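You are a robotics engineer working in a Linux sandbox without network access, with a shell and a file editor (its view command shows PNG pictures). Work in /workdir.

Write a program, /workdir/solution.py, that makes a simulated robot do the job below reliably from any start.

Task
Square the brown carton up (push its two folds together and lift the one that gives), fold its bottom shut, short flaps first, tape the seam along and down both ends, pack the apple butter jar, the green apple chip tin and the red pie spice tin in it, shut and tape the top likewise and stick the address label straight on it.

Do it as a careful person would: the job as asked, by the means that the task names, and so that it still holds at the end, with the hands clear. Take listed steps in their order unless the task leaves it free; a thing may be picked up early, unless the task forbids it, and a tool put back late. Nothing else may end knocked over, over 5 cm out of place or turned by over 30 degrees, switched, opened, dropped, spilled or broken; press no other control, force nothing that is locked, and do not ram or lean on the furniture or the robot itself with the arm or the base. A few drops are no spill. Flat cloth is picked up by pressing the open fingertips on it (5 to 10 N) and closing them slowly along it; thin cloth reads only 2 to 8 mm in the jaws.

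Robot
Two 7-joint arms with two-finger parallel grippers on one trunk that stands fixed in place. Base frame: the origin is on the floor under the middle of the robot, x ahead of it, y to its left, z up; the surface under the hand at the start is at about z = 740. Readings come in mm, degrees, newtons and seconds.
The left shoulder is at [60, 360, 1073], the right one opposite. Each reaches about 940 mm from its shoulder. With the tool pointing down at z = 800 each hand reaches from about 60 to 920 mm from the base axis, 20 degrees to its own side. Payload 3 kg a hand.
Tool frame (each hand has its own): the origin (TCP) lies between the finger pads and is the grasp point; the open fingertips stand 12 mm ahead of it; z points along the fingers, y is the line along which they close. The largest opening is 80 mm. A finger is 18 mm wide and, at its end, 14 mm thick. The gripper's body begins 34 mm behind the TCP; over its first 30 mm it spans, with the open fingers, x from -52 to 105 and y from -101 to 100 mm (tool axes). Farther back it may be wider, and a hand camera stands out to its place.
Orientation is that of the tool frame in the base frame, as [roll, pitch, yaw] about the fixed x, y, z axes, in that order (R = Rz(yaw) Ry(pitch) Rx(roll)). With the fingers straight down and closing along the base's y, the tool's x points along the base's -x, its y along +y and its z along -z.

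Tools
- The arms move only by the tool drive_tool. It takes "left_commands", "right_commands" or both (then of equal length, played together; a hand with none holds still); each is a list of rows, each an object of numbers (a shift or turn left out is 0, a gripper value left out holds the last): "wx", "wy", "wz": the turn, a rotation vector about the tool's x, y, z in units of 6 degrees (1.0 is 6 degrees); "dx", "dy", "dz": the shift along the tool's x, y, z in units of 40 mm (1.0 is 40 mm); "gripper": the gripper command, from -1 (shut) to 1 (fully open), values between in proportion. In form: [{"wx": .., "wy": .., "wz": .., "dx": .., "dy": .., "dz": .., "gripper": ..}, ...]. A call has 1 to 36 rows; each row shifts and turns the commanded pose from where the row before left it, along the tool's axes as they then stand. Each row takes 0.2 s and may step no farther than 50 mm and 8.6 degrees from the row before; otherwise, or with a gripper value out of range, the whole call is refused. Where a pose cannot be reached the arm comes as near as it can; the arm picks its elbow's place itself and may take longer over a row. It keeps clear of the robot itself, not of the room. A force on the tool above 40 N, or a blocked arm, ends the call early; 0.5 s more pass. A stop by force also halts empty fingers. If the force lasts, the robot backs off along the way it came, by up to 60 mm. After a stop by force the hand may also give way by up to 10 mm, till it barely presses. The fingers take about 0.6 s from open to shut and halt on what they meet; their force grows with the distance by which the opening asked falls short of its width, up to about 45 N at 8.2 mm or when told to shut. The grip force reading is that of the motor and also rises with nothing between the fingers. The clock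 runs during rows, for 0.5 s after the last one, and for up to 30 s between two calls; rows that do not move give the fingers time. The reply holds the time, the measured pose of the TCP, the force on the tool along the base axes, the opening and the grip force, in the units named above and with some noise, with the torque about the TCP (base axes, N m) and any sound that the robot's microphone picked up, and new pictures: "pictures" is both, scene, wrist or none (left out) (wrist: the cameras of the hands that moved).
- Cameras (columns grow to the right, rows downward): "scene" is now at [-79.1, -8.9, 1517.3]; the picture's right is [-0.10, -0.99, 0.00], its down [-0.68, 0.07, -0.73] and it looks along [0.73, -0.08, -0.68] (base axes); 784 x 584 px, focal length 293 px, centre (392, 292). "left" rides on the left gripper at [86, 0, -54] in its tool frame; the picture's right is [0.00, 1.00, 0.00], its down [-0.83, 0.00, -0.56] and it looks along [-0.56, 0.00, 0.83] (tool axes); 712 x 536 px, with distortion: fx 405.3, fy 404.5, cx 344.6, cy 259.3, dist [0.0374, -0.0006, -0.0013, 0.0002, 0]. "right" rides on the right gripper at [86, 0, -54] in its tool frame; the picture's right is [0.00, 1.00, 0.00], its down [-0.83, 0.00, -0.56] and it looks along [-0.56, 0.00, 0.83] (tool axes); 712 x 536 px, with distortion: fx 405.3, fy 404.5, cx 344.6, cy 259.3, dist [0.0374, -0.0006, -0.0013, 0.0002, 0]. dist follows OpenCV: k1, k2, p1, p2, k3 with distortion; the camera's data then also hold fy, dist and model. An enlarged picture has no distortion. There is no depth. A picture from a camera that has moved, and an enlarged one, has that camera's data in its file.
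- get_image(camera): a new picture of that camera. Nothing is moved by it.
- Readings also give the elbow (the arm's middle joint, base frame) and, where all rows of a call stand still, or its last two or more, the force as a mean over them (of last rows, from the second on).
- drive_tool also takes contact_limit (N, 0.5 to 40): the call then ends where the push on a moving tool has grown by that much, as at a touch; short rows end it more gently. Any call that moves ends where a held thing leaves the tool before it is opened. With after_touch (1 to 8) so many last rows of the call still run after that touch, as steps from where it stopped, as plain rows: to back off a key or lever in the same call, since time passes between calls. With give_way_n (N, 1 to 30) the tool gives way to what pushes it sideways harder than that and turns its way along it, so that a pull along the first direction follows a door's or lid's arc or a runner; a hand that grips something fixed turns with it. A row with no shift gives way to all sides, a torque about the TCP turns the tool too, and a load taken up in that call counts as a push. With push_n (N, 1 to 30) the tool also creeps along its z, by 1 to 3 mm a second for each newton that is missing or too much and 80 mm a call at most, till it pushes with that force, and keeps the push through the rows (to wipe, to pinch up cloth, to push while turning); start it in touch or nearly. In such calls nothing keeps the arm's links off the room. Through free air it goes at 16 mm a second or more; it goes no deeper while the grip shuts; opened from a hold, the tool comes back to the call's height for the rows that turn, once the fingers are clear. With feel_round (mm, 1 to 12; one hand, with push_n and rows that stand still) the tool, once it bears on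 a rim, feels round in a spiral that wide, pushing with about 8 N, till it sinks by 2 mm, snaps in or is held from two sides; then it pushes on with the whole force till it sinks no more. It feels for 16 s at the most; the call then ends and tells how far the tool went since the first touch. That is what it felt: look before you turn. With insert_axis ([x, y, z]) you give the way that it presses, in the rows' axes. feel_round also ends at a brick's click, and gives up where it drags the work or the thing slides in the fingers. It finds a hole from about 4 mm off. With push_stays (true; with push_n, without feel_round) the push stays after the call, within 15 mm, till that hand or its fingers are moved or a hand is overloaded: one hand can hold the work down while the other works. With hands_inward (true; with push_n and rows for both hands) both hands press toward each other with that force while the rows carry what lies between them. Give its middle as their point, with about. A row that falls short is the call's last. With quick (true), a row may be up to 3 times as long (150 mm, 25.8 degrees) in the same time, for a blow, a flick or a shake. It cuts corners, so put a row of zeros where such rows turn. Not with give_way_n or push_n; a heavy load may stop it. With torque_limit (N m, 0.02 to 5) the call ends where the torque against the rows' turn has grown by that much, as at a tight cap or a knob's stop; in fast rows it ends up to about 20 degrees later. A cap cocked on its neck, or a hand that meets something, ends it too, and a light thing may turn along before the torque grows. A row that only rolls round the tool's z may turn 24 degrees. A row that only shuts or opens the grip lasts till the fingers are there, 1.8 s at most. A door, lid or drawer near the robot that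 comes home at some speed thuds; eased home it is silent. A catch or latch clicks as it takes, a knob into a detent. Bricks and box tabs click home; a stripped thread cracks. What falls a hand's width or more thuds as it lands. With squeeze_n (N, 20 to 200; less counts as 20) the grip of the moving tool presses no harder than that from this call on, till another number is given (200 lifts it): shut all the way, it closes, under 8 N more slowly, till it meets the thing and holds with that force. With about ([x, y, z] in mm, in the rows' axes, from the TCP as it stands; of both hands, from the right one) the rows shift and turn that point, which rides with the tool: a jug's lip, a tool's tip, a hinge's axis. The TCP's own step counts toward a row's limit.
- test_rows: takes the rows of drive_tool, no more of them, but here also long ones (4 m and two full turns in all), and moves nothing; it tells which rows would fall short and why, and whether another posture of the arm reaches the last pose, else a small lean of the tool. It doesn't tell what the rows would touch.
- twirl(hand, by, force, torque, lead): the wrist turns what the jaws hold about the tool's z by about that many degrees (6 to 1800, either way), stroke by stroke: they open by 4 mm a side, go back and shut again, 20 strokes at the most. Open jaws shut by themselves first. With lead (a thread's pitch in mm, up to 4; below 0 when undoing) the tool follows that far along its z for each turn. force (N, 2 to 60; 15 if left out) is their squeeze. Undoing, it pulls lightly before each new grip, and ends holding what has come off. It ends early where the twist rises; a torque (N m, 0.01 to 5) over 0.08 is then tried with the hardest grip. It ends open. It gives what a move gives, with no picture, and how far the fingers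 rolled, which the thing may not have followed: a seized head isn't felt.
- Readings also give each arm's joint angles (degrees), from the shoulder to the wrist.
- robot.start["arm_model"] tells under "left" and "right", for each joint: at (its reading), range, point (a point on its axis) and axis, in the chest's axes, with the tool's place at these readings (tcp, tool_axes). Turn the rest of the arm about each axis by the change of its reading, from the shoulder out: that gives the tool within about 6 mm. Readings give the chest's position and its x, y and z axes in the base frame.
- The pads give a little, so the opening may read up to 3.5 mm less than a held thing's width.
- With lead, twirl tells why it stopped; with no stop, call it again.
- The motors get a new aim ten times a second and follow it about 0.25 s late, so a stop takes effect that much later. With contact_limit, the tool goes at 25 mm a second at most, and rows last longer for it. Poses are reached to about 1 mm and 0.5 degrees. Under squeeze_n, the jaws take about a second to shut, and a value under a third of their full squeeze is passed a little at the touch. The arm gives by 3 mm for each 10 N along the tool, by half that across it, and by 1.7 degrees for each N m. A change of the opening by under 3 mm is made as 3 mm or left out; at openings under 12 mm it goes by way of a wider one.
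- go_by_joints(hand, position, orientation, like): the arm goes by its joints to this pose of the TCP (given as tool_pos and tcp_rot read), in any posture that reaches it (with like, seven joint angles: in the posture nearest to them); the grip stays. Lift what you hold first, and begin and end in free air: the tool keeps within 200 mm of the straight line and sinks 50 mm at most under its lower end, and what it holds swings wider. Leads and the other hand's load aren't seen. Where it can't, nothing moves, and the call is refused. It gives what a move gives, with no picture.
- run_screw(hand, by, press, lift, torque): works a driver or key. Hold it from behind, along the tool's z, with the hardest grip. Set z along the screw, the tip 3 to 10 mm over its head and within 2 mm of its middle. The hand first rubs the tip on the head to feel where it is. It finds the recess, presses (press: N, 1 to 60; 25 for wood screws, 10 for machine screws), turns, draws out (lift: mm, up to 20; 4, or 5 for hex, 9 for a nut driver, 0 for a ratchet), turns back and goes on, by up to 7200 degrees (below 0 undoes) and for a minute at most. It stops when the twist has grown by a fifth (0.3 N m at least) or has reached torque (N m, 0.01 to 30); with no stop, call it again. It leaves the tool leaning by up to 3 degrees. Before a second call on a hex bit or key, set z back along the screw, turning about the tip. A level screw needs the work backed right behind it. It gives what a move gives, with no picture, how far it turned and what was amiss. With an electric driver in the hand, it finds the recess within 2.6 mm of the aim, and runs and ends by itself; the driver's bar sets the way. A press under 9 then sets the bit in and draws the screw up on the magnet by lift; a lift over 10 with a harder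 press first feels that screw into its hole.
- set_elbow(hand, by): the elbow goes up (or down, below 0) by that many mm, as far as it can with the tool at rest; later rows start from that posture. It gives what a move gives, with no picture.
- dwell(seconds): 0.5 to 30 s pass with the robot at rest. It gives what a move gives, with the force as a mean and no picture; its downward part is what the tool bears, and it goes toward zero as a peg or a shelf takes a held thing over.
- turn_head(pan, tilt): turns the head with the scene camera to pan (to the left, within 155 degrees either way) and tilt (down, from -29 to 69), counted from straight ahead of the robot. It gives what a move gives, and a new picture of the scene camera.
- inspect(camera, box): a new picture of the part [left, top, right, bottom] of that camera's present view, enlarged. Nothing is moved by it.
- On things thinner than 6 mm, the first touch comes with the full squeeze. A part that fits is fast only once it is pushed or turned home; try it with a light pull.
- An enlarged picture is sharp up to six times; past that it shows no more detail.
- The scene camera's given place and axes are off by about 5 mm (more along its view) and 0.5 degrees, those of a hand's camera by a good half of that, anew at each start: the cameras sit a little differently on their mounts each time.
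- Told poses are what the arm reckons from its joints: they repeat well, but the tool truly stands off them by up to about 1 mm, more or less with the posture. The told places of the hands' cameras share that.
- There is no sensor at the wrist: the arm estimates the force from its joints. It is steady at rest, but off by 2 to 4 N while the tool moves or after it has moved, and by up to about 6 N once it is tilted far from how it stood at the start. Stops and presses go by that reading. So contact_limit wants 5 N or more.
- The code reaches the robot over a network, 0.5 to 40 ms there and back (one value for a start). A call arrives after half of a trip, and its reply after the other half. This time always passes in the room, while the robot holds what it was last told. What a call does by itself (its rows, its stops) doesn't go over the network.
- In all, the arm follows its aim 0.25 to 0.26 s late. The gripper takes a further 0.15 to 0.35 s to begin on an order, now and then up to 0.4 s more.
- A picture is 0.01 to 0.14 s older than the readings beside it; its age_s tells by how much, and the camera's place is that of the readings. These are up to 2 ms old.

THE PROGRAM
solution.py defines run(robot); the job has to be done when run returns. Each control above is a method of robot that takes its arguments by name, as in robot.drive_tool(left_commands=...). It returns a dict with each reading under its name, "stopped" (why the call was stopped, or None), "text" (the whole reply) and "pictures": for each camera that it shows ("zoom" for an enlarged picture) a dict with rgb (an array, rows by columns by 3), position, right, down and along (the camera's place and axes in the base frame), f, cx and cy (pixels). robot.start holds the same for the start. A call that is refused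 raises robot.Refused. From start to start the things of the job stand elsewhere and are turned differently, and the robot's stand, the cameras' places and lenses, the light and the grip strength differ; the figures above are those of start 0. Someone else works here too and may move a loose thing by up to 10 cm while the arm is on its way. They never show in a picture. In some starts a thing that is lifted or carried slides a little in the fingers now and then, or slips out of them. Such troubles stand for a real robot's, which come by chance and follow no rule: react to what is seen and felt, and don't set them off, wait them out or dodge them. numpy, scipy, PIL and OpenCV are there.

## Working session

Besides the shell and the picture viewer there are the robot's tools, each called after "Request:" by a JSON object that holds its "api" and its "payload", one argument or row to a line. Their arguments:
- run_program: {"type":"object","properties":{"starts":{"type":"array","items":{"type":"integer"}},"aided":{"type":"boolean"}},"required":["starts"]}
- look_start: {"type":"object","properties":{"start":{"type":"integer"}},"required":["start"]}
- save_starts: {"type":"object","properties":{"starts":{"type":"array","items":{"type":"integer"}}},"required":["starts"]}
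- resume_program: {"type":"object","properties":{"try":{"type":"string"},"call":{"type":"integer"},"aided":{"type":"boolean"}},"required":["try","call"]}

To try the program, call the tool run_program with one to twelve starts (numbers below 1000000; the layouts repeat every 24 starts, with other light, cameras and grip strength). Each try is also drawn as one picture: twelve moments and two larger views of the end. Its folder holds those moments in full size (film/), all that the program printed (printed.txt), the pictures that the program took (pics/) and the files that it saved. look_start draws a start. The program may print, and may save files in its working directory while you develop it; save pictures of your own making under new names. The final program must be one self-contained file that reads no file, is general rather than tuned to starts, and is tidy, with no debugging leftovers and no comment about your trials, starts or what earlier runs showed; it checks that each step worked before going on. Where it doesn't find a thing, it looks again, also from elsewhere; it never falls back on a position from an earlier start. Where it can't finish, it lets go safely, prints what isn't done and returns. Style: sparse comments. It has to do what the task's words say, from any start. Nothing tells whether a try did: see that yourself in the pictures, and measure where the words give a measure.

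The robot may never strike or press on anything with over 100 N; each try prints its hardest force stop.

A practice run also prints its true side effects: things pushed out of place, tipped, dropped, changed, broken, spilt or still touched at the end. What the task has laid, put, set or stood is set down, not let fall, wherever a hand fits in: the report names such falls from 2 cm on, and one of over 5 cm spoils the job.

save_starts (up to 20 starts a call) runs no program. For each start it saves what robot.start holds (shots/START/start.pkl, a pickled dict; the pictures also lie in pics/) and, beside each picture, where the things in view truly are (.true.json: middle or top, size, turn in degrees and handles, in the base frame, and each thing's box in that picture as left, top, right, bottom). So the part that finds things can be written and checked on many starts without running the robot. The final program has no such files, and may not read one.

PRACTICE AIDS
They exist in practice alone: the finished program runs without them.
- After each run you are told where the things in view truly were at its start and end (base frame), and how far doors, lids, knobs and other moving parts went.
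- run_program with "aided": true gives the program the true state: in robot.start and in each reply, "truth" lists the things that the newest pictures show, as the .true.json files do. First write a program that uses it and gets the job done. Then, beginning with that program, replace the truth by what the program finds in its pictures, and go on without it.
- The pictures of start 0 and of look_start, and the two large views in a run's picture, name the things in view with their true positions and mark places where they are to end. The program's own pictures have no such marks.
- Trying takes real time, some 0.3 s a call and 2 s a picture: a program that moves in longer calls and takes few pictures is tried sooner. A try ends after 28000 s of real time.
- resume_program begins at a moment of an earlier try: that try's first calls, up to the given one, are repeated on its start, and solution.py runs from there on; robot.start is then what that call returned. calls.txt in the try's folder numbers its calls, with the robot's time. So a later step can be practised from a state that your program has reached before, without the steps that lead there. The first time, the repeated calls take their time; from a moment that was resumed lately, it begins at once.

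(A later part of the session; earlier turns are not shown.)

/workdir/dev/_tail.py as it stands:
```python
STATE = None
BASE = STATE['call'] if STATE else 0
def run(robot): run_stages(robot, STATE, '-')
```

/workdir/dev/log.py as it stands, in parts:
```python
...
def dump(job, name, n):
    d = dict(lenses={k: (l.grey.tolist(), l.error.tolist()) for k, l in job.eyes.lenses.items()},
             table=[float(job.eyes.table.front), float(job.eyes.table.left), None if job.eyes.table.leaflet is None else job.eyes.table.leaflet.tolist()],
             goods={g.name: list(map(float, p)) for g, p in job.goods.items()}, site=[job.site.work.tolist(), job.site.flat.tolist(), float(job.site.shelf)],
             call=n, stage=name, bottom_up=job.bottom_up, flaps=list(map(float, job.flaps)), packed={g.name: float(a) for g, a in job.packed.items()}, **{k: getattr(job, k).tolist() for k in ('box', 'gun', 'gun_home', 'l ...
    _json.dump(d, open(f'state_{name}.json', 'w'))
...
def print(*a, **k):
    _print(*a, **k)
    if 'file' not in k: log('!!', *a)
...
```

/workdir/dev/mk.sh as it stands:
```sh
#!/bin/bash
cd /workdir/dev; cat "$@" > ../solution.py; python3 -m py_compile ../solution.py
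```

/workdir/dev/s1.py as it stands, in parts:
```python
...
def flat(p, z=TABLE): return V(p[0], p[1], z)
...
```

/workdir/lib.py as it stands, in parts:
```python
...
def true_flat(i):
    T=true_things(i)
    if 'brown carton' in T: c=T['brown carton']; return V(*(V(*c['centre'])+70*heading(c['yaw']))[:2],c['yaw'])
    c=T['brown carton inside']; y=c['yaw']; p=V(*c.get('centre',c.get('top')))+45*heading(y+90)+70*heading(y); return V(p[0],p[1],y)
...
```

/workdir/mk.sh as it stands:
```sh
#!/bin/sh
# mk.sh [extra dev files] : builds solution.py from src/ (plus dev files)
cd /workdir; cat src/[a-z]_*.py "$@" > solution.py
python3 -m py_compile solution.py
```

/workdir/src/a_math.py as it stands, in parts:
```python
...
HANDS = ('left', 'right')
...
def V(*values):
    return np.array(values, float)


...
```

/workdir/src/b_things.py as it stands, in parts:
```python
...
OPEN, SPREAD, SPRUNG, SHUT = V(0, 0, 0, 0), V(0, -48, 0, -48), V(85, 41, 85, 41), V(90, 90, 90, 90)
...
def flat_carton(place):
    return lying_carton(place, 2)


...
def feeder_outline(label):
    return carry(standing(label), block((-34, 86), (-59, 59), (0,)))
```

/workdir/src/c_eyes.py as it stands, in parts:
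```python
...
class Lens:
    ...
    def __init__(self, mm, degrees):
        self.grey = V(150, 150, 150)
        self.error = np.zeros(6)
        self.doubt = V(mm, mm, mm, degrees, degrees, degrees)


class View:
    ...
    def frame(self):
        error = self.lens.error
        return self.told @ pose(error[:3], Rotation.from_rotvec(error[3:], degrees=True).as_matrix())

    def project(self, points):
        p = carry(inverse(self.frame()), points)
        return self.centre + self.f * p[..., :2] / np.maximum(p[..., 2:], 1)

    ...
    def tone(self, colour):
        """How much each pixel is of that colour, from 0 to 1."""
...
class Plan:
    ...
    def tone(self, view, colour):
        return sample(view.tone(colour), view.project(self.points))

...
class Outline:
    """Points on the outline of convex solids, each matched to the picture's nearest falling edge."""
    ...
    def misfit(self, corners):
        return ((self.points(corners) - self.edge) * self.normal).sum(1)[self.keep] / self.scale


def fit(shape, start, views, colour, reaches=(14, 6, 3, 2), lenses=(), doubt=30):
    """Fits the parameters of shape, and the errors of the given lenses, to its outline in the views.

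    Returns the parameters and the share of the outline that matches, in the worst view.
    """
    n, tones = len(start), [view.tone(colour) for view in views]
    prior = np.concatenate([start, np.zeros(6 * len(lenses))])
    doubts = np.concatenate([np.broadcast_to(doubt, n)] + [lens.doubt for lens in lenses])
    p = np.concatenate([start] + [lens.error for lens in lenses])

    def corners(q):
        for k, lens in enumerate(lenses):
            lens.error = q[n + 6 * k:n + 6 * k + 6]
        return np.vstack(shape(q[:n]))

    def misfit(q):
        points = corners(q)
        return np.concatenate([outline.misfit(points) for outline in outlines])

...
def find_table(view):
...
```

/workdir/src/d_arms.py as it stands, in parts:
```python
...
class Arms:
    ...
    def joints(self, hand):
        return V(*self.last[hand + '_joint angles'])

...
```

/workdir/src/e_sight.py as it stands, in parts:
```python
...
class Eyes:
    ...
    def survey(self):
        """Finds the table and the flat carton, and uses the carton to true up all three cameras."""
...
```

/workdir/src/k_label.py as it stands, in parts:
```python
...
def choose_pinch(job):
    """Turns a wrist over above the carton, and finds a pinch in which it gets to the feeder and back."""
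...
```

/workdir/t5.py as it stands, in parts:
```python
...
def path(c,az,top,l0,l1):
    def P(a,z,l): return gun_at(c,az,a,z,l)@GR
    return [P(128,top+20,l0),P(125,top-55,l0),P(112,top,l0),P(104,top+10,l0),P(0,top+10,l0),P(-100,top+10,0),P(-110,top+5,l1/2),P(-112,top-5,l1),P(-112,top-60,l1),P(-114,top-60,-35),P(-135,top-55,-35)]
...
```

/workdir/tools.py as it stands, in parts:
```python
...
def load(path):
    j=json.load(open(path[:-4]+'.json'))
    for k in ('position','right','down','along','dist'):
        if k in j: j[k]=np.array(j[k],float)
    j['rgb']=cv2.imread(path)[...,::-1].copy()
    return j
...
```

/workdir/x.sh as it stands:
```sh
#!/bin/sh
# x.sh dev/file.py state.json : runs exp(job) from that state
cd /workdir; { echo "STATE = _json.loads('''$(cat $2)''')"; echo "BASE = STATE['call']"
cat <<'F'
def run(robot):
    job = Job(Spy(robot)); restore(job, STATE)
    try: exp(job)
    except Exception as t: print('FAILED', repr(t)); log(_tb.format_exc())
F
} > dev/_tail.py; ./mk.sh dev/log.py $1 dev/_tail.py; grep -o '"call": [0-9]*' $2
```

View /workdir/v/a.png

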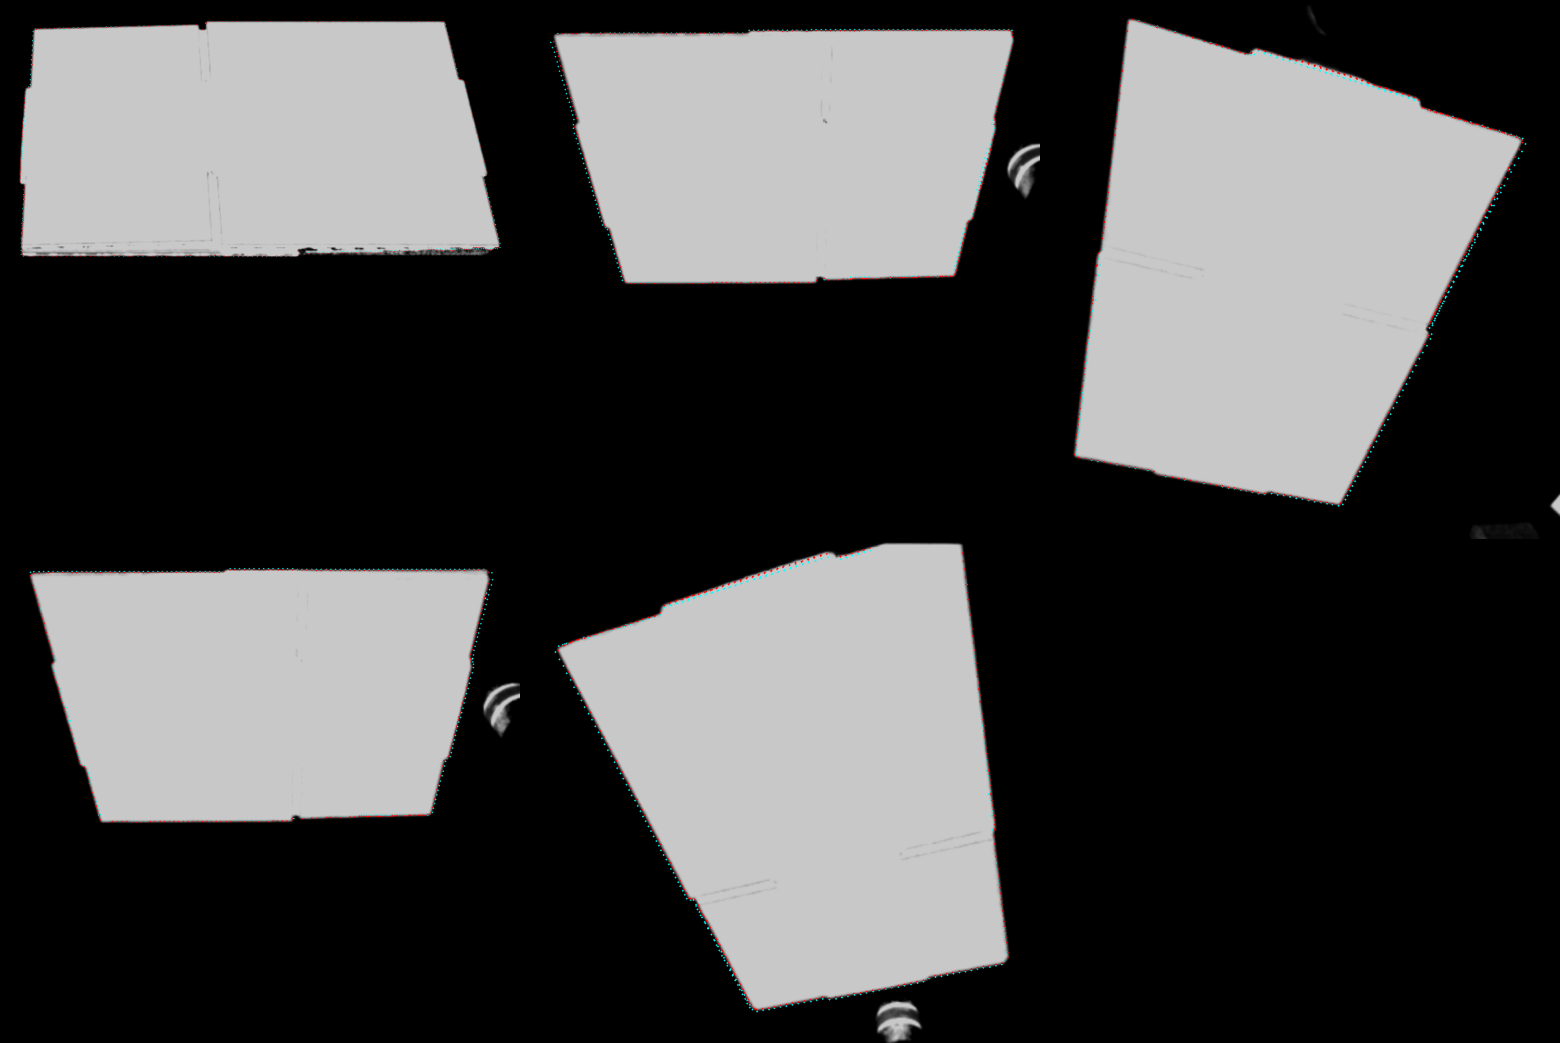

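```bash
cd /workdir && cat runs/079_start121/pics/005_left.json runs/079_start121/pics/012_right.json; echo; sed -n 1,25p tools.py; cp t12.py t14.py; cat > t12.py <<'E'
from t14 import *
for run in sorted(os.path.basename(d) for d in glob.glob('runs/07[579]_start*')):
    try:
        L,vs,table,place=survey(run)
    except Exception as e: print(run,e); continue
    p,share=fit(flat_carton, place, vs[1:], 'card', (28, 14, 6, 3, 2, 2), list(L.values()))
    rms=[]
    for v in vs[1:]:
        o=Outline(v,v.tone('card'),flat_carton(p),4); m=o.misfit(np.vstack(flat_carton(p))); rms.append(np.sqrt(np.mean(np.minimum(m**2,16))))
    js=[json.load(open(sorted(glob.glob(f'runs/{run}/pics/*_{h}.json'))[1])) for h in HANDS]
    print(run,'%.2f'%share,p-true_flat(int(run.split('start')[1])),np.round(rms,2),[j.get('dist') and j['dist'][:2] for j in js],[j['f'] for j in js])
E
python3 t12.py
```

```text
{"position": [522.6, -101.4, 1098.9], "right": [0.0015, 1.0, 0.0029], "down": [0.8268, -0.0029, 0.5626], "along": [0.5626, 0.0016, -0.8268], "f": 405.3, "cx": 344.6, "cy": 259.3, "fy": 404.5, "dist": [0.0374, -0.0006, -0.0013, 0.0002, 0], "model": "radial", "age_s": 0.049}{"position": [523.3, -102.0, 1099.6], "right": [0.0022, 1.0, 0.0014], "down": [0.8284, -0.0027, 0.5601], "along": [0.5601, -0.0, -0.8284], "f": 405.3, "cx": 344.6, "cy": 259.3, "fy": 404.5, "dist": [0.0374, -0.0006, -0.0013, 0.0002, 0], "model": "radial", "age_s": 0.043}
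import json, numpy as np, cv2, glob, os
def load(path):
    j=json.load(open(path[:-4]+'.json'))
    for k in ('position','right','down','along','dist'):
        if k in j: j[k]=np.array(j[k],float)
    j['rgb']=cv2.imread(path)[...,::-1].copy()
    return j
def project(p,P):
    d=np.asarray(P,float)-p['position']; z=d@p['along']; x=d@p['right']/z; y=d@p['down']/z
    if 'dist' in p:
        k1,k2,p1,p2,k3=p['dist']; r2=x*x+y*y; s=1+k1*r2+k2*r2*r2+k3*r2**3
        x,y=x*s+2*p1*x*y+p2*(r2+2*x*x), y*s+p1*(r2+2*y*y)+2*p2*x*y
    return np.stack([p['cx']+p['f']*x,p['cy']+p.get('fy',p['f'])*y],-1)
def ray(p,uv):
    uv=np.asarray(uv,float)
    x=(uv[...,0]-p['cx'])/p['f']; y=(uv[...,1]-p['cy'])/p.get('fy',p['f'])
    if 'dist' in p:
        k1,k2,p1,p2,k3=p['dist']; x0,y0=x,y
        for _ in range(6):
            r2=x*x+y*y; s=1+k1*r2+k2*r2*r2+k3*r2**3
            x,y=(x0-2*p1*x*y-p2*(r2+2*x*x))/s,(y0-p1*(r2+2*y*y)-2*p2*x*y)/s
    return x[...,None]*p['right']+y[...,None]*p['down']+p['along']
def onz(p,uv,z):
    d=ray(p,uv); return p['position']+d*((z-p['position'][2])/d[...,2])[...,None]
def tri(obs):
075_start25 0.93 [ 0.8  0.9 -0.1] [1.4 0.6 0.8 0.5 0.8] [[0.0374, -0.0006], [0.0374, -0.0006]] [405.3, 405.3]
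075_start26 0.92 [-0.5 -0.6 -0.6] [0.5 0.8 1.  1.1 1. ] [[0.0374, -0.0006], [0.0374, -0.0006]] [405.3, 405.3]
075_start27 0.95 [ 0.8 -0.6  0.1] [0.6 0.5 0.7 0.6 0.9] [[0.0374, -0.0006], [0.0374, -0.0006]] [405.3, 405.3]
075_start28 0.91 [ 0.8  1.3 -0. ] [0.6 0.9 1.  1.2 1.2] [[0.0374, -0.0006], [0.0374, -0.0006]] [405.3, 405.3]
075_start30 0.99 [0.1 0.1 0.1] [0.5 0.6 0.8 0.6 0.7] [[0.0374, -0.0006], [0.0374, -0.0006]] [405.3, 405.3]
075_start32 0.98 [ 1.1 -0.1  0.1] [0.5 0.7 0.8 0.7 0.8] [[0.0374, -0.0006], [0.0374, -0.0006]] [405.3, 405.3]
075_start33 0.87 [ 1.4 -0.1  0.2] [1.1 0.7 0.7 0.9 0.7] [[0.0374, -0.0006], [0.0374, -0.0006]] [405.3, 405.3]
075_start34 0.99 [-0.   0.6 -0.1] [0.6 0.6 0.7 0.6 0.7] [[0.0374, -0.0006], [0.0374, -0.0006]] [405.3, 405.3]
075_start36 0.96 [0.9 0.4 0.4] [0.6 0.7 0.8 0.8 0.7] [[0.0374, -0.0006], [0.0374, -0.0006]] [405.3, 405.3]
075_start44 0.97 [ 1.   0.1 -0.1] [0.7 0.6 0.7 0.6 0.8] [[0.0374, -0.0006], [0.0374, -0.0006]] [405.3, 405.3]
075_start46 0.99 [ 0.8 -0.7  0.2] [0.4 0.6 0.7 0.6 0.6] [[0.0374, -0.0006], [0.0374, -0.0006]] [405.3, 405.3]
075_start47 0.96 [1.7 0.3 0.2] [0.6 0.7 0.9 0.7 1. ] [[0.0374, -0.0006], [0.0374, -0.0006]] [405.3, 405.3]
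077_start29 'NoneType' object is not subscriptable
077_start31 0.99 [-0.3  0.3 -0.5] [0.5 0.5 0.8 0.6 0.6] [[0.0374, -0.0006], [0.0374, -0.0006]] [405.3, 405.3]
077_start35 0.96 [ 0.5 -1.1 -0.2] [0.6 0.6 0.9 0.8 1. ] [[0.0374, -0.0006], [0.0374, -0.0006]] [405.3, 405.3]
077_start37 0.97 [-0.1 -1.6 -0. ] [0.5 0.6 0.7 0.6 0.9] [[0.0374, -0.0006], [0.0374, -0.0006]] [405.3, 405.3]
077_start38 0.99 [ 0.6 -0.4 -0.1] [0.6 0.6 0.8 0.5 0.8] [[0.0374, -0.0006], [0.0374, -0.0006]] [405.3, 405.3]
077_start40 0.86 [0.5 0.7 0.3] [1.4 0.6 0.7 0.6 0.9] [[0.0374, -0.0006], [0.0374, -0.0006]] [405.3, 405.3]
077_start41 0.94 [-0.1  0.4 -0.3] [1.1 0.8 0.9 0.7 0.7] [[0.0374, -0.0006], [0.0374, -0.0006]] [405.3, 405.3]
077_start42 1.00 [0.5 0.1 0.4] [0.5 0.5 0.6 0.5 0.8] [[0.0374, -0.0006], [0.0374, -0.0006]] [405.3, 405.3]
077_start45 0.92 [-0.  -0.7 -0.5] [0.6 0.7 0.8 0.7 1.2] [[0.0374, -0.0006], [0.0374, -0.0006]] [405.3, 405.3]
077_start54 0.93 [0.8 0.2 0.1] [1.3 0.5 0.8 0.6 0.6] [[0.0374, -0.0006], [0.0374, -0.0006]] [405.3, 405.3]
077_start56 0.95 [ 0.  -0.9 -0.2] [0.5 0.6 0.8 0.7 1. ] [[0.0374, -0.0006], [0.0374, -0.0006]] [405.3, 405.3]
077_start71 0.95 [ 1.2 -0.1  0.2] [0.5 0.7 0.9 0.6 1. ] [[0.0374, -0.0006], [0.0374, -0.0006]] [405.3, 405.3]
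079_start120 0.82 [ 0.7 -0.   0.2] [0.5 0.8 0.9 0.7 1.6] [[0.0374, -0.0006], [0.0374, -0.0006]] [405.3, 405.3]
079_start121 0.68 [ 1.5 -0.2 -0.1] [0.6 1.4 1.8 1.1 1.8] [[0.0374, -0.0006], [0.0374, -0.0006]] [405.3, 405.3]
079_start122 0.97 [ 0.8 -0.4 -0.5] [0.5 0.8 1.  0.6 0.9] [[0.0374, -0.0006], [0.0374, -0.0006]] [405.3, 405.3]
079_start123 0.91 [ 0.4 -1.  -0.1] [0.7 0.5 0.8 0.6 1. ] [[0.0374, -0.0006], [0.0374, -0.0006]] [405.3, 405.3]
079_start124 0.88 [-0.3  0.2 -0.1] [0.6 1.  1.  1.3 0.9] [[0.0374, -0.0006], [0.0374, -0.0006]] [405.3, 405.3]
079_start125 0.93 [0.7 0.5 0.3] [0.2 0.9 0.7 0.9 0.6] [[0.0374, -0.0006], [0.0374, -0.0006]] [405.3, 405.3]
079_start126 0.99 [ 1.1  0.3 -0.1] [0.5 0.6 0.7 0.5 0.6] [[0.0374, -0.0006], [0.0374, -0.0006]] [405.3, 405.3]
079_start127 0.98 [ 0.   1.1 -0.3] [0.6 0.7 1.  0.7 0.9] [[0.0374, -0.0006], [0.0374, -0.0006]] [405.3, 405.3]
079_start128 0.91 [ 1.6 -1.7 -0. ] [0.5 0.7 1.1 0.8 1. ] [[0.0374, -0.0006], [0.0374, -0.0006]] [405.3, 405.3]
079_start129 0.99 [ 0.6 -0.9  0.3] [0.5 0.6 0.7 0.6 0.6] [[0.0374, -0.0006], [0.0374, -0.0006]] [405.3, 405.3]
079_start130 0.99 [ 0.4  0.1 -0.3] [0.5 0.6 0.7 0.6 0.9] [[0.0374, -0.0006], [0.0374, -0.0006]] [405.3, 405.3]
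079_start131 0.99 [ 1.  -0.  -0.1] [0.5 0.7 0.7 0.7 0.7] [[0.0374, -0.0006], [0.0374, -0.0006]] [405.3, 405.3]
```

```bash
cd /workdir && cat > t12.py <<'E'
import t14
from t14 import *
import lib
src=open('src/c_eyes.py').read()
def variant(extra):
    n=6+len(extra)
    s=src.replace("self.error = np.zeros(6)",f"self.error = np.zeros({n})").replace("degrees, degrees, degrees)",f"degrees, degrees, degrees, *{extra})").replace("error[3:]","error[3:6]")
    s=s.replace("return self.centre + self.f * p[..., :2] / np.maximum(p[..., 2:], 1)",
      "xy = p[..., :2] / np.maximum(p[..., 2:], 1); e=np.r_[self.lens.error[6:],0,0,0,0,0]\n        return self.centre + self.f * (xy * (1 + e[0]/100 + e[1]/100*np.minimum((xy**2).sum(-1,keepdims=True),2)) + e[2:4]/100)")
    s=s.replace("6 * len(lenses)",f"{n} * len(lenses)").replace("n + 6 * k:n + 6 * k + 6",f"n + {n} * k:n + {n} * k + {n}")
    exec(s,lib.__dict__); exec(s,t14.__dict__); exec(s,globals())
for run in ['079_start121','079_start120','079_start124','075_start28','075_start26','079_start130']:
  for extra in ([],[1.5],[1e-3,2],[1.5,2],[1.5,2,1,1]):
    variant(extra)
    L,vs,table,place=survey(run)
    p,share=fit(flat_carton, place, vs[1:], 'card', (28, 14, 6, 3, 2, 2), list(L.values()))
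    rms=[]
    for v in vs[1:]:
        o=Outline(v,v.tone('card'),flat_carton(p),4); m=o.misfit(np.vstack(flat_carton(p))); rms.append(np.sqrt(np.mean(np.minimum(m**2,16))))
    print(run,extra,'%.2f'%share,p-true_flat(int(run.split('start')[1])),np.round(rms,2),*[l.error for l in L.values()])
E
python3 t12.py
```

```text
079_start121 [] 0.68 [ 1.5 -0.2 -0.1] [0.6 1.4 1.8 1.1 1.8] [ 3.  -9.  -1.4  0.   0.1 -0. ] [ 4.9 -2.9  2.6 -0.3 -0.2  0. ] [-2.  -3.2  0.5 -0.4  0.5  0. ]
079_start121 [1.5] 0.82 [ 1.5 -0.1 -0.1] [0.6 1.3 1.5 1.1 1.7] [ 2.9 -9.1 -0.8  0.   0.1 -0.  -0.1] [ 5.1 -1.2  2.8 -0.1 -0.2  0.  -0.2] [-2.1 -2.9  4.  -0.3  0.5  0.  -1. ]
079_start121 [0.001, 2] 0.69 [ 0.8  0.9 -0.1] [0.6 0.7 1.3 1.4 2.1] [ 2.  -8.6 -2.   0.   0.1  0.  -0.  -0.1] [ 4.4 -1.1  0.8  0.  -0.1  0.1 -0.   0.2] [-1.5 -2.5 -3.2 -0.2  0.5  0.  -0.   4.6]
079_start121 [1.5, 2] 0.77 [ 0.8  0.8 -0. ] [0.6 0.9 1.3 1.4 1.9] [ 2.8 -8.6 -0.8  0.   0.1 -0.  -0.1 -0. ] [ 4.3 -0.8  1.8  0.  -0.1 -0.  -0.4  0.5] [-0.7 -1.2  3.1 -0.   0.3  0.  -2.   5.2]
079_start121 [1.5, 2, 1, 1] 0.76 [ 0.5  0.8 -0.1] [0.6 1.  1.2 1.4 1.9] [ 1.9 -8.7 -0.8 -0.1  0.  -0.  -0.2 -0.1 -0.2  0.1] [ 2.1  0.3  1.7 -0.2 -0.3  0.  -0.7  0.7 -1.   0.8] [ 0.7  0.3  2.6 -0.4  0.6  0.  -2.2  4.7  0.8  1.1]
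079_start120 [] 0.82 [ 0.7 -0.   0.2] [0.5 0.8 0.9 0.7 1.6] [ 2.2  2.2 -5.5  0.2  0.3  0.1] [ 1.1  1.5 -0.5 -0.3 -0.2 -0.2] [-1.3 -0.7 -1.1 -0.5  0.3  0.3]
079_start120 [1.5] 0.82 [ 0.7 -0.1  0.3] [0.5 0.8 0.9 0.7 1.5] [ 2.8  1.9 -1.2  0.2  0.3  0.1 -0.4] [ 1.1  1.4  0.7 -0.3 -0.2 -0.2 -0.3] [-1.1 -0.4  1.7 -0.5  0.3  0.3 -0.7]
079_start120 [0.001, 2] 0.82 [0.6 0.1 0.2] [0.5 0.7 0.9 0.8 1.6] [ 2.2  2.1 -5.7  0.2  0.3  0.1 -0.   0.3] [ 1.   1.6 -0.5 -0.3 -0.2 -0.2 -0.  -0.2] [-1.2 -0.2 -2.3 -0.4  0.3  0.3 -0.   1.5]
079_start120 [1.5, 2] 0.82 [0.6 0.  0.3] [0.5 0.7 0.9 0.8 1.5] [ 2.6  1.8 -1.2  0.2  0.3  0.1 -0.5  0.5] [ 0.8  1.5  0.6 -0.3 -0.2 -0.2 -0.3 -0.2] [-1.1  0.1  0.5 -0.4  0.3  0.3 -0.8  1.5]
079_start120 [1.5, 2, 1, 1] 0.82 [0.5 0.1 0.2] [0.5 0.7 0.8 0.7 1.6] [ 1.3  1.3 -1.2  0.1 -0.   0.1 -0.6  0.4 -0.7  0.2] [-0.3  1.6  1.  -0.2 -0.4 -0.2 -0.4 -0.2 -0.6 -0. ] [-0.3 -0.3  0.9 -0.3  0.4  0.3 -0.8  1.2  0.5 -0.3]
079_start124 [] 0.88 [-0.3  0.2 -0.1] [0.6 1.  1.  1.3 0.9] [-0.3 -1.4 10.3  0.   0.2  0.2] [-2.8  0.4  2.5 -0.1 -0.   0.1] [-2.4 -2.  -1.6 -0.2  0.   0. ]
079_start124 [1.5] 0.88 [-0.3  0.2 -0.1] [0.6 1.  1.  1.3 0.9] [-0.4 -0.6  1.7  0.1  0.2  0.2  0.9] [-2.8  0.4  2.1 -0.1 -0.   0.1  0.1] [-2.3 -1.9 -0.8 -0.2  0.   0.  -0.2]
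079_start124 [0.001, 2] 0.90 [-0.2  0.1 -0.1] [0.6 1.  1.  1.1 0.9] [-0.3 -1.6 10.   0.   0.2  0.2  0.   0.8] [-2.7  0.5  2.4 -0.1 -0.   0.1  0.   0.2] [-2.4 -2.1 -0.6 -0.3  0.   0.  -0.  -1.1]
079_start124 [1.5, 2] 0.88 [-0.2  0.1 -0.1] [0.6 1.  1.  1.2 0.9] [-0.3 -0.7  1.6  0.1  0.2  0.2  0.9  0.5] [-2.7  0.5  1.8 -0.1 -0.   0.1  0.2  0.2] [-2.3 -2.   0.6 -0.3  0.   0.  -0.3 -1.2]
079_start124 [1.5, 2, 1, 1] 0.90 [-0.2  0.1 -0.1] [0.6 1.  1.  1.1 0.9] [-1.7 -1.1  1.5  0.1 -0.1  0.2  0.8  0.4 -0.6 -0. ] [-2.7  0.6  1.5 -0.2 -0.   0.1  0.2  0.1 -0.1  0.2] [-2.2 -2.1  0.9 -0.1  0.1  0.  -0.4 -1.   0.1 -0.2]
075_start28 [] 0.91 [ 0.8  1.3 -0. ] [0.6 0.9 1.  1.2 1.2] [-3.6  6.5  1.9 -0.  -0.2  0.3] [ 2.1 -0.8 -2.2 -0.3 -0.  -0.2] [-1.5  3.5 -1.5 -0.2 -0.  -0.2]
075_start28 [1.5] 0.89 [ 0.7  1.3 -0. ] [0.6 0.9 1.  1.2 1.2] [-3.9  6.6  0.6 -0.  -0.2  0.3  0.1] [ 1.9 -0.7  0.1 -0.3 -0.  -0.2 -0.7] [-1.3  3.7  0.2 -0.1 -0.  -0.2 -0.5]
075_start28 [0.001, 2] 0.91 [ 0.7  1.2 -0. ] [0.6 1.  1.  1.1 1.2] [-3.8  6.4  1.4 -0.  -0.2  0.3  0.   0.8] [ 2.  -0.5 -3.2 -0.3 -0.  -0.2 -0.   1.2] [-1.5  3.5 -1.2 -0.2 -0.  -0.2 -0.  -0.5]
075_start28 [1.5, 2] 0.91 [ 0.6  1.2 -0. ] [0.7 1.  0.9 1.2 1.2] [-3.8  6.5  0.6 -0.  -0.2  0.3  0.1  0.7] [ 1.7 -0.1 -0.7 -0.2  0.  -0.2 -0.8  1.5] [-1.3  3.6  0.6 -0.1 -0.  -0.1 -0.5 -0.6]
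075_start28 [1.5, 2, 1, 1] 0.91 [0.5 1.1 0. ] [0.7 1.  1.  1.1 1.2] [-4.6  5.8  0.5  0.  -0.4  0.2  0.   0.8 -0.5 -0.1] [ 0.4 -0.6 -0.2 -0.1 -0.3 -0.2 -0.7  0.8 -1.  -0.2] [-1.3  3.8  0.7 -0.1  0.  -0.2 -0.5 -0.6  0.1  0. ]
075_start26 [] 0.92 [-0.5 -0.6 -0.6] [0.5 0.8 1.  1.1 1. ] [ 0.3  2.6 -3.7  0.3 -0.   0.1] [-0.5 -1.7  0.1  0.1  0.  -0.2] [-3.2  4.4 -0.8  0.1 -0.1  0.4]
075_start26 [1.5] 0.95 [-0.6 -0.8 -0.6] [0.5 0.8 0.9 1.  0.9] [ 0.5  2.4 -0.8  0.3 -0.   0.1 -0.3] [-0.6 -1.4  4.1  0.2  0.  -0.2 -1.1] [-3.3  4.3 -0.6  0.2 -0.1  0.4 -0.1]
075_start26 [0.001, 2] 0.88 [-0.5 -0.7 -0.5] [0.5 0.7 1.1 0.9 1. ] [ 0.7  2.7 -3.7  0.3 -0.   0.  -0.   0. ] [-0.6 -1.7 -2.   0.2  0.  -0.2 -0.   2.5] [-2.5  3.8  0.7  0.1 -0.2  0.4  0.  -2.1]
075_start26 [1.5, 2] 0.89 [-0.5 -0.9 -0.5] [0.5 0.7 1.1 0.9 0.9] [ 0.9  2.5 -0.8  0.3 -0.   0.  -0.3  0.1] [-0.6 -1.5  1.5  0.2  0.  -0.2 -0.9  2.3] [-2.6  3.8  0.9  0.1 -0.2  0.4 -0.1 -2. ]
075_start26 [1.5, 2, 1, 1] 0.91 [-0.6 -0.9 -0.6] [0.5 0.8 1.  0.9 0.8] [ 0.1  2.6 -0.7  0.1 -0.1  0.1 -0.3  0.1 -0.2  0.3] [-1.  -0.8  0.7 -0.   0.  -0.1 -0.7  1.7 -0.1  0.7] [-1.5  4.   0.7 -0.   0.1  0.4 -0.2 -1.8  0.8  0.3]
079_start130 [] 0.99 [ 0.4  0.1 -0.3] [0.5 0.6 0.7 0.6 0.9] [ 2.3 -1.8 -3.2  0.2  0.1  0.1] [ 0.6 -0.1  2.8  0.2 -0.2 -0. ] [-2.   1.8  0.4 -0.3  0.  -0. ]
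079_start130 [1.5] 0.99 [ 0.4  0.1 -0.3] [0.5 0.6 0.8 0.6 0.8] [ 2.2 -1.9 -0.9  0.2  0.1  0.1 -0.2] [ 0.6 -0.2  1.6  0.1 -0.2  0.   0.3] [-2.   1.9  2.3 -0.3  0.  -0.  -0.5]
079_start130 [0.001, 2] 0.99 [ 0.4  0.1 -0.3] [0.5 0.6 0.7 0.6 0.9] [ 2.3 -1.8 -3.1  0.2  0.1  0.1 -0.  -0.2] [ 0.6 -0.1  3.1  0.1 -0.2 -0.   0.  -0.4] [-2.   1.8  0.5 -0.3  0.  -0.  -0.  -0.2]
079_start130 [1.5, 2] 0.99 [ 0.4  0.1 -0.3] [0.5 0.6 0.7 0.6 0.8] [ 2.3 -1.9 -0.9  0.2  0.1  0.1 -0.2 -0.1] [ 0.7 -0.2  1.9  0.1 -0.2  0.   0.3 -0.3] [-2.1  1.9  2.5 -0.3  0.1 -0.  -0.5 -0.2]
079_start130 [1.5, 2, 1, 1] 0.99 [ 0.4  0.1 -0.3] [0.5 0.6 0.7 0.7 0.8] [ 1.7 -1.7 -0.8  0.  -0.   0.1 -0.2 -0.1 -0.4  0.2] [ 0.3  0.1  1.5 -0.1 -0.3  0.   0.4 -0.6 -0.2  0.4] [-1.9  2.1  2.3 -0.3  0.1 -0.  -0.5 -0.3  0.1  0.2]
```

```bash
cd /workdir && grep -H "choose_pinch Pinch" runs/07[057]_start*/log.txt | sed 's/runs.//; s/.log.txt: *choose_pinch//' | tr '\n' ';'; echo; for r in 075_start30 077_start54; do grep -n "choose_pinch\|take_label" runs/$r/log.txt | cut -c1-260 | head -16; done; sed -n 425,457p runs/079_start126/calls.txt | tr '\n' ';'
```

```text
075_start27 Pinch(hand='left', skew=0);075_start28 Pinch(hand='left', skew=0);075_start30 Pinch(hand='left', skew=0);075_start33 Pinch(hand='left', skew=-15);075_start34 Pinch(hand='right', skew=0);075_start36 Pinch(hand='left', skew=0);075_start44 Pinch(hand='right', skew=0);075_start46 Pinch(hand='left', skew=0);075_start47 Pinch(hand='left', skew=0);077_start29 Pinch(hand='left', skew=0);077_start31 Pinch(hand='left', skew=0);077_start35 Pinch(hand='left', skew=0);077_start37 Pinch(hand='left', skew=0);077_start38 Pinch(hand='left', skew=0);077_start40 Pinch(hand='left', skew=0);077_start41 Pinch(hand='right', skew=0);077_start42 Pinch(hand='left', skew=0);077_start45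 Pinch(hand='right', skew=0);077_start54 Pinch(hand='left', skew=0);077_start56 Pinch(hand='right', skew=0);077_start71 Pinch(hand='left', skew=0);
608:486 [1087.4] drive g:1971>choose_pinch:1811 |r p280.2,-740.0,1149.0 F1.7,2.2,-0.6 o80.0 g0 q-25,-25,-30,129,-13,74,11 
609:487 [1090.3] go_by choose_pinch:1813>swing:680 |l p563.7,-13.6,1019.2 F0.8,0.6,-0.2 o79.8 g0 q9,10,31,124,-85,34,19 
610:488 [1090.3] test_ choose_pinch:1817>reaches:675
611:      choose_pinch Pinch(hand='left', skew=0)
612:489 [1093.9] drive stick_label:1848>take_label:1832 |l p481.6,-240.3,867.1 F-0.4,0.0,-0.9 o39.7 g0 q32,44,31,99,-102,43,24 
613:490 [1096.2] drive stick_label:1848>take_label:1833 |l p495.1,-244.3,822.1 F-1.4,0.1,-0.1 o39.7 g0 q33,51,29,94,-106,42,26 
614:491 [1096.2] get_i take_label:1834>white_on_feeder:1827 back B=90.0 back T=90.2 front B=90.0 front T=90.1 left B=89.7 left T=89.8 right T=89.8 right wall=89.9 [611.0, -56.0, 792.0] -179.0 90
615:492 [1097.4] drive stick_label:1848>take_label:1837 |l p499.9,-245.8,836.8 F0.2,-0.8,-0.3 o0.4 g44 q33,49,29,94,-106,42,27 STOP stopped in row 3 (left hand): the force on the tool passed its limit at 48 N (the readings are from after the stop); the command
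649:    pinch = job.attempt(take_label)
652:  File "solution.py", line 1829, in take_label
525:413 [910.0] drive g:2018>choose_pinch:1857 |r p281.0,-740.6,1151.6 F-0.4,-0.6,0.5 o80.1 g0 q-29,-25,-27,129,-12,73,10 
526:414 [913.4] go_by choose_pinch:1859>swing:681 |l p562.3,-20.1,1018.7 F1.6,-1.2,-0.8 o79.6 g0 q13,10,28,124,-84,34,19 
527:415 [913.4] test_ choose_pinch:1863>reaches:676
528:      choose_pinch Pinch(hand='left', skew=0)
529:416 [917.0] drive stick_label:1895>take_label:1878 |l p482.1,-239.9,867.3 F1.6,-0.4,0.3 o39.6 g0 q33,44,29,99,-101,41,24 
530:417 [920.0] drive stick_label:1895>take_label:1879 |l p495.5,-244.7,822.8 F0.5,0.2,-0.4 o39.6 g0 q35,50,27,94,-104,41,26 
531:418 [920.0] get_i take_label:1880>white_on_feeder:1873 back B=90.0 back T=90.1 front B=90.0 front T=90.1 left B=89.7 left T=89.8 right T=89.8 right wall=89.8 [609.0, -63.0, 792.0] -179.0 90
532:419 [922.0] drive stick_label:1895>take_label:1883 |l p499.6,-246.0,838.2 F1.4,-0.1,-2.4 o25.7 g0 q34,49,27,94,-103,40,25 
533:420 [923.5] drive stick_label:1895>take_label:1884 |l p499.9,-246.0,838.2 F2.4,-1.0,-1.8 o0.3 g39 q34,49,27,94,-103,40,25 
534:421 [927.2] drive stick_label:1895>take_label:1885 |l p539.0,-258.2,934.4 F0.7,-0.5,-1.9 o0.3 g39 q31,44,30,90,-91,40,10 
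535:422 [927.2] get_i take_label:1886>white_on_feeder:1873 back T=90.1 front B=90.0 front T=90.1 left B=89.7 left T=89.8 left wall=89.8 right T=89.8 right wall=89.8 [609.0, -63.0, 792.0] -179.0 90
425 921.6 s inspect;426 926.9 s drive_tool;427 926.9 s get_image;428 932.3 s drive_tool;429 935.4 s drive_tool;430 938.2 s go_by_joints;431 938.2 s test_rows;432 938.2 s test_rows;433 938.2 s test_rows;434 938.3 s test_rows;435 938.3 s test_rows;436 938.3 s test_rows;437 941.0 s go_by_joints;438 944.4 s go_by_joints;439 944.4 s test_rows;440 944.5 s test_rows;441 944.5 s test_rows;442 944.5 s test_rows;443 944.5 s test_rows;444 944.5 s test_rows;445 948.1 s go_by_joints;446 948.2 s inspect;447 953.5 s drive_tool;448 953.5 s get_image;449 958.8 s drive_tool;450 961.1 s drive_tool;451 964.0 s go_by_joints;452 964.0 s test_rows;453 964.0 s test_rows;454 964.0 s test_rows;455 964.0 s test_rows;456 964.0 s test_rows;457 964.1 s test_rows;
```

View /workdir/runs/079_start126/film.png

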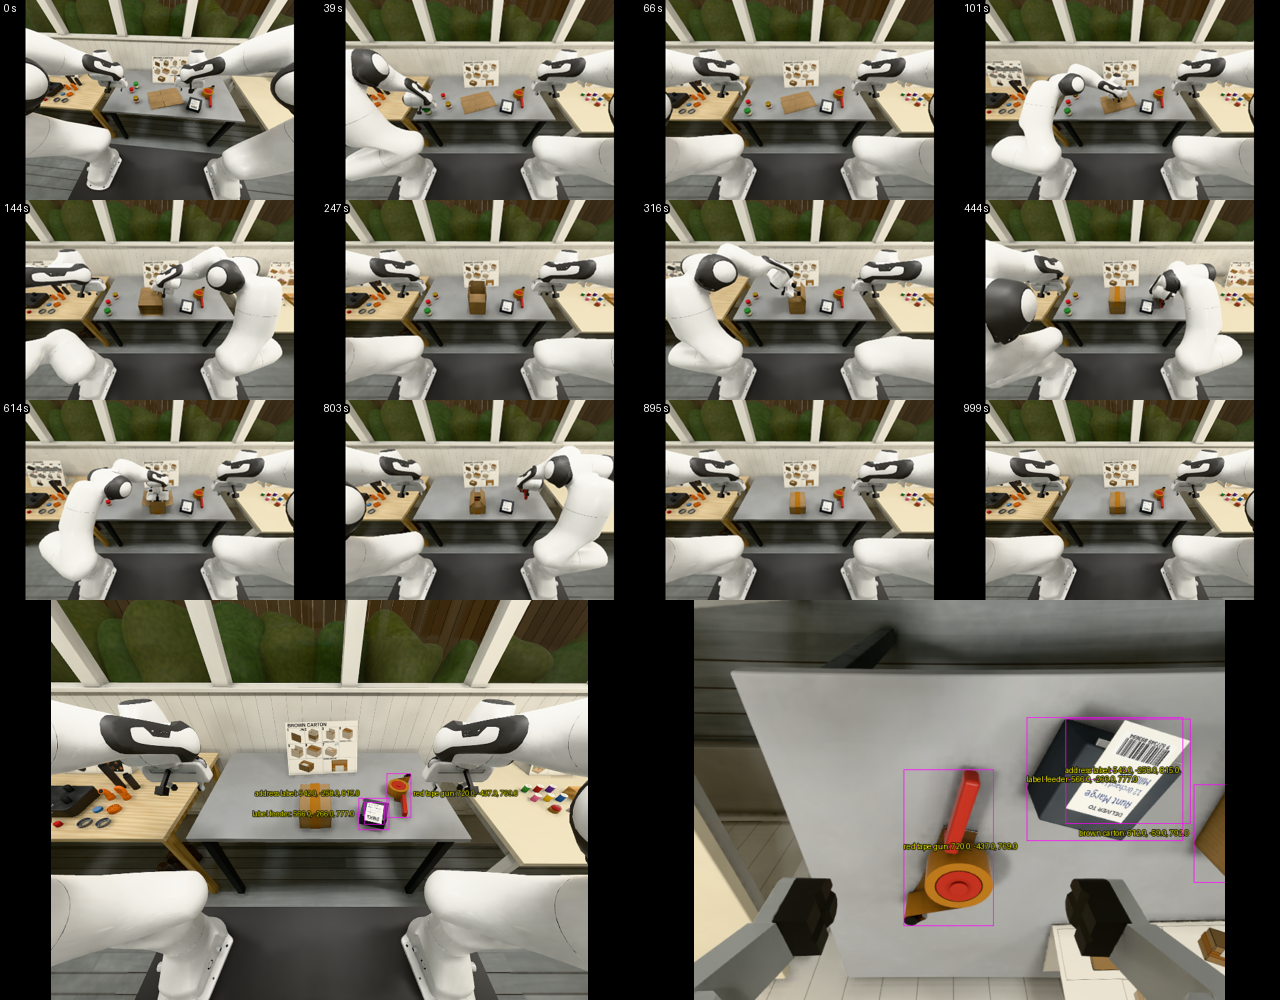

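```bash
cd /workdir && cat > mkstate.py <<'E'
from t14 import *
def mkstate(run, call, stage, box, gun, label, goods={}, bottom_up=False, flaps=SHUT, name=None):
    L,vs,table,place=survey(run)
    fit(flat_carton, place, vs[1:], 'card', (28, 14, 6, 3, 2, 2), list(L.values()))
    table=find_table(vs[0]); label=V(*label)
    feeder_side = feeder_outline(label)[:, 1].max()
    free_to = table.front + 380 if table.leaflet is None else table.leaflet[:, 0].min()
    x = max(table.front + 90, min(610, free_to - 225)); flat = V(x, max(40, feeder_side + 305), -90)
    y, azimuth = (np.interp(x, (525, 610, 645), values) for values in ((80, 10, -15), (10, 1, -3)))
    work = V(x, max(y, feeder_side + 130), azimuth)
    d=dict(lenses={k:(l.grey.tolist(),l.error.tolist()) for k,l in L.items()}, table=[float(table.front),float(table.left),None if table.leaflet is None else table.leaflet.tolist()],
      goods=goods, site=[work.tolist(),flat.tolist(),float(max(flat[1]+335,place[1]+250))], call=call, stage=stage, bottom_up=bottom_up, flaps=list(map(float,flaps)), packed={}, box=list(box), gun=list(gun), gun_home=list(gun), label=label.tolist())
    f=f'runs/{run}/state_{name or stage}.json'; json.dump(d,open(f,'w')); print(f)
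E
python3 -c "
from mkstate import *
mkstate('079_start126',429,'tape2',(611,12,1),(722,-434,-12),(542,-258,-17))"
cat > dev/x22.py <<'E'

def exp(job):
    arms = job.arms
    def reaches(hand, way):
        rows, _ = arms.rows({hand: way}, 60, 20)
        t = arms.robot.test_rows(**{hand + '_commands': rows[hand]})['text']
        print(hand, len(rows[hand]), arms.joints(hand), t[:700])
        return 'fall short' not in t
    arms.reaches = reaches
    print(arms.joints('right'), arms.joints('left'))
    print(choose_pinch(job))
E
./x.sh dev/x22.py runs/079_start126/state_tape2.json
```

```text
runs/079_start126/state_tape2.json
"call": 429
```

Request:
{"api": "resume_program", "payload": {
  "try": "079_start126",
  "call": 429,
  "aided": true
}}

```text
start 126: the program ran to its end; ended at 905 s after 4 calls; force stops 7, the hardest at 57 N; side effects: none; picture: runs/080_start126/film.png
truly, at the start (base frame, mm): brown carton middle [648.0, 80.0, 742.0], turned -72.0 degrees; apple butter jar middle [591.0, 297.0, 773.0], turned 178.0 degrees; brown carton inside top [606.0, 66.0, 813.0], turned -72.0 degrees; green apple chip tin middle [807.0, 351.0, 775.0], turned -105.0 degrees; red pie spice tin middle [728.0, 383.0, 767.0], turned 83.0 degrees; address label middle [542.0, -258.0, 815.0], turned -107.0 degrees; label feeder middle [566.0, -266.0, 777.0], turned -107.0 degrees; brown carton back bottom flap middle [609.0, -80.0, 751.0], turned to 0.0 degrees (shut 90.0, open 0.0); brown carton back wall middle [691.0, -53.0, 751.0], turned to 178.0 degrees (shut 90.0, open 0.0); brown carton front bottom flap middle [566.0, 53.0, 742.0], turned to 0.0 degrees (shut 90.0, open 0.0); brown carton left bottom flap middle [560.0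, 83.0, 748.0], turned to 0.0 degrees (shut 90.0, open 0.0); brown carton back top flap middle [774.0, -26.0, 751.0], turned to 0.0 degrees (shut 90.0, open 0.0); brown carton left wall middle [639.0, 108.0, 748.0], turned to 2.0 degrees (shut 90.0, open 0.0); brown carton front top flap middle [730.0, 107.0, 742.0], turned to 0.0 degrees (shut 90.0, open 0.0); red tape gun middle [722.0, -434.0, 769.0], turned -12.0 degrees; brown carton left top flap middle [717.0, 134.0, 748.0], turned to 0.0 degrees (shut 90.0, open 0.0)
truly, at the end (base frame, mm): brown carton middle [630.0, -153.0, 843.0], turned 66.0 degrees; apple butter jar middle [726.0, 464.0, 773.0], turned 178.0 degrees; green apple chip tin middle [505.0, 465.0, 775.0], turned -105.0 degrees; red pie spice tin middle [630.0, 508.0, 767.0], turned 76.0 degrees; address label middle [542.0, -258.0, 815.0], turned -107.0 degrees; brown carton left top flap middle [588.0, -56.0, 928.0], turned to 29.1 degrees (shut 90.0, open 0.0); brown carton left wall middle [659.0, -87.0, 945.0], turned to 89.9 degrees (shut 90.0, open 0.0); brown carton back top flap middle [609.0, 13.0, 844.0], turned to 1.3 degrees (shut 90.0, open 0.0); brown carton left bottom flap middle [704.0, -107.0, 910.0], turned to 86.5 degrees (shut 90.0, open 0.0); brown carton front top flap middle [551.0, -118.0, 843.0], turned to 0.7 degrees (shut 90.0, open 0.0); brown carton back wall middle [688.0, -22.0, 844.0], turned to 90.1 degrees (shut 90.0, open 0.0); brown carton front bottom flap middle [709.0, -159.0, 844.0], turned to 47.5 degrees (shut 90.0, open 0.0); brown carton right top flap middle [584.0, -54.0, 743.0], turned to 1.3 degrees (shut 90.0, open 0.0); brown carton right bottom flap middle [704.0, -107.0, 777.0], turned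 to 86.6 degrees (shut 90.0, open 0.0); brown carton right wall middle [659.0, -87.0, 742.0], turned to 89.9 degrees (shut 90.0, open 0.0); label feeder middle [566.0, -266.0, 777.0], turned -107.0 degrees
truly, parts that move: brown carton back bottom flap turns from 90 (shut) to 0 (open) degrees: 0 at the start, -15 to 90.3 on the way, 48.3 at the end; brown carton back wall turns from 90 (shut) to 0 (open) degrees: 178 at the start, 45 to 178 on the way, 90.1 at the end; brown carton front bottom flap turns from 90 (shut) to 0 (open) degrees: 0 at the start, -0.1 to 89.3 on the way, 47.5 at the end; brown carton left bottom flap turns from 90 (shut) to 0 (open) degrees: 0 at the start, 0 to 113 on the way, 86.5 at the end; brown carton back top flap turns from 90 (shut) to 0 (open) degrees: 0 at the start, -3.2 to 6.6 on the way, 1.3 at the end; brown carton left wall turns from 90 (shut) to 0 (open) degrees: 2 at the start, 2 to 135 on the way, 89.9 at the end; brown carton front top flap turns from 90 (shut) to 0 (open) degrees: 0 at the start, -5.9 to 3.2 on the way, 0.7 at the end; brown carton left top flap turns from 90 (shut) to 0 (open) degrees: 0 at the start, 0 to 54.9 on the way, 29.1 at the end
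[ 21.9  31.6 -39.9  21.3  60.9 121.1 -67.3] [-13.5 -24.6   0.6 147.3   0.3  57.  -13. ]
left 22 [  1.4  11.5  39.8 123.4 -86.3  35.9  19.3] every row is in reach
Pinch(hand='left', skew=0)
```

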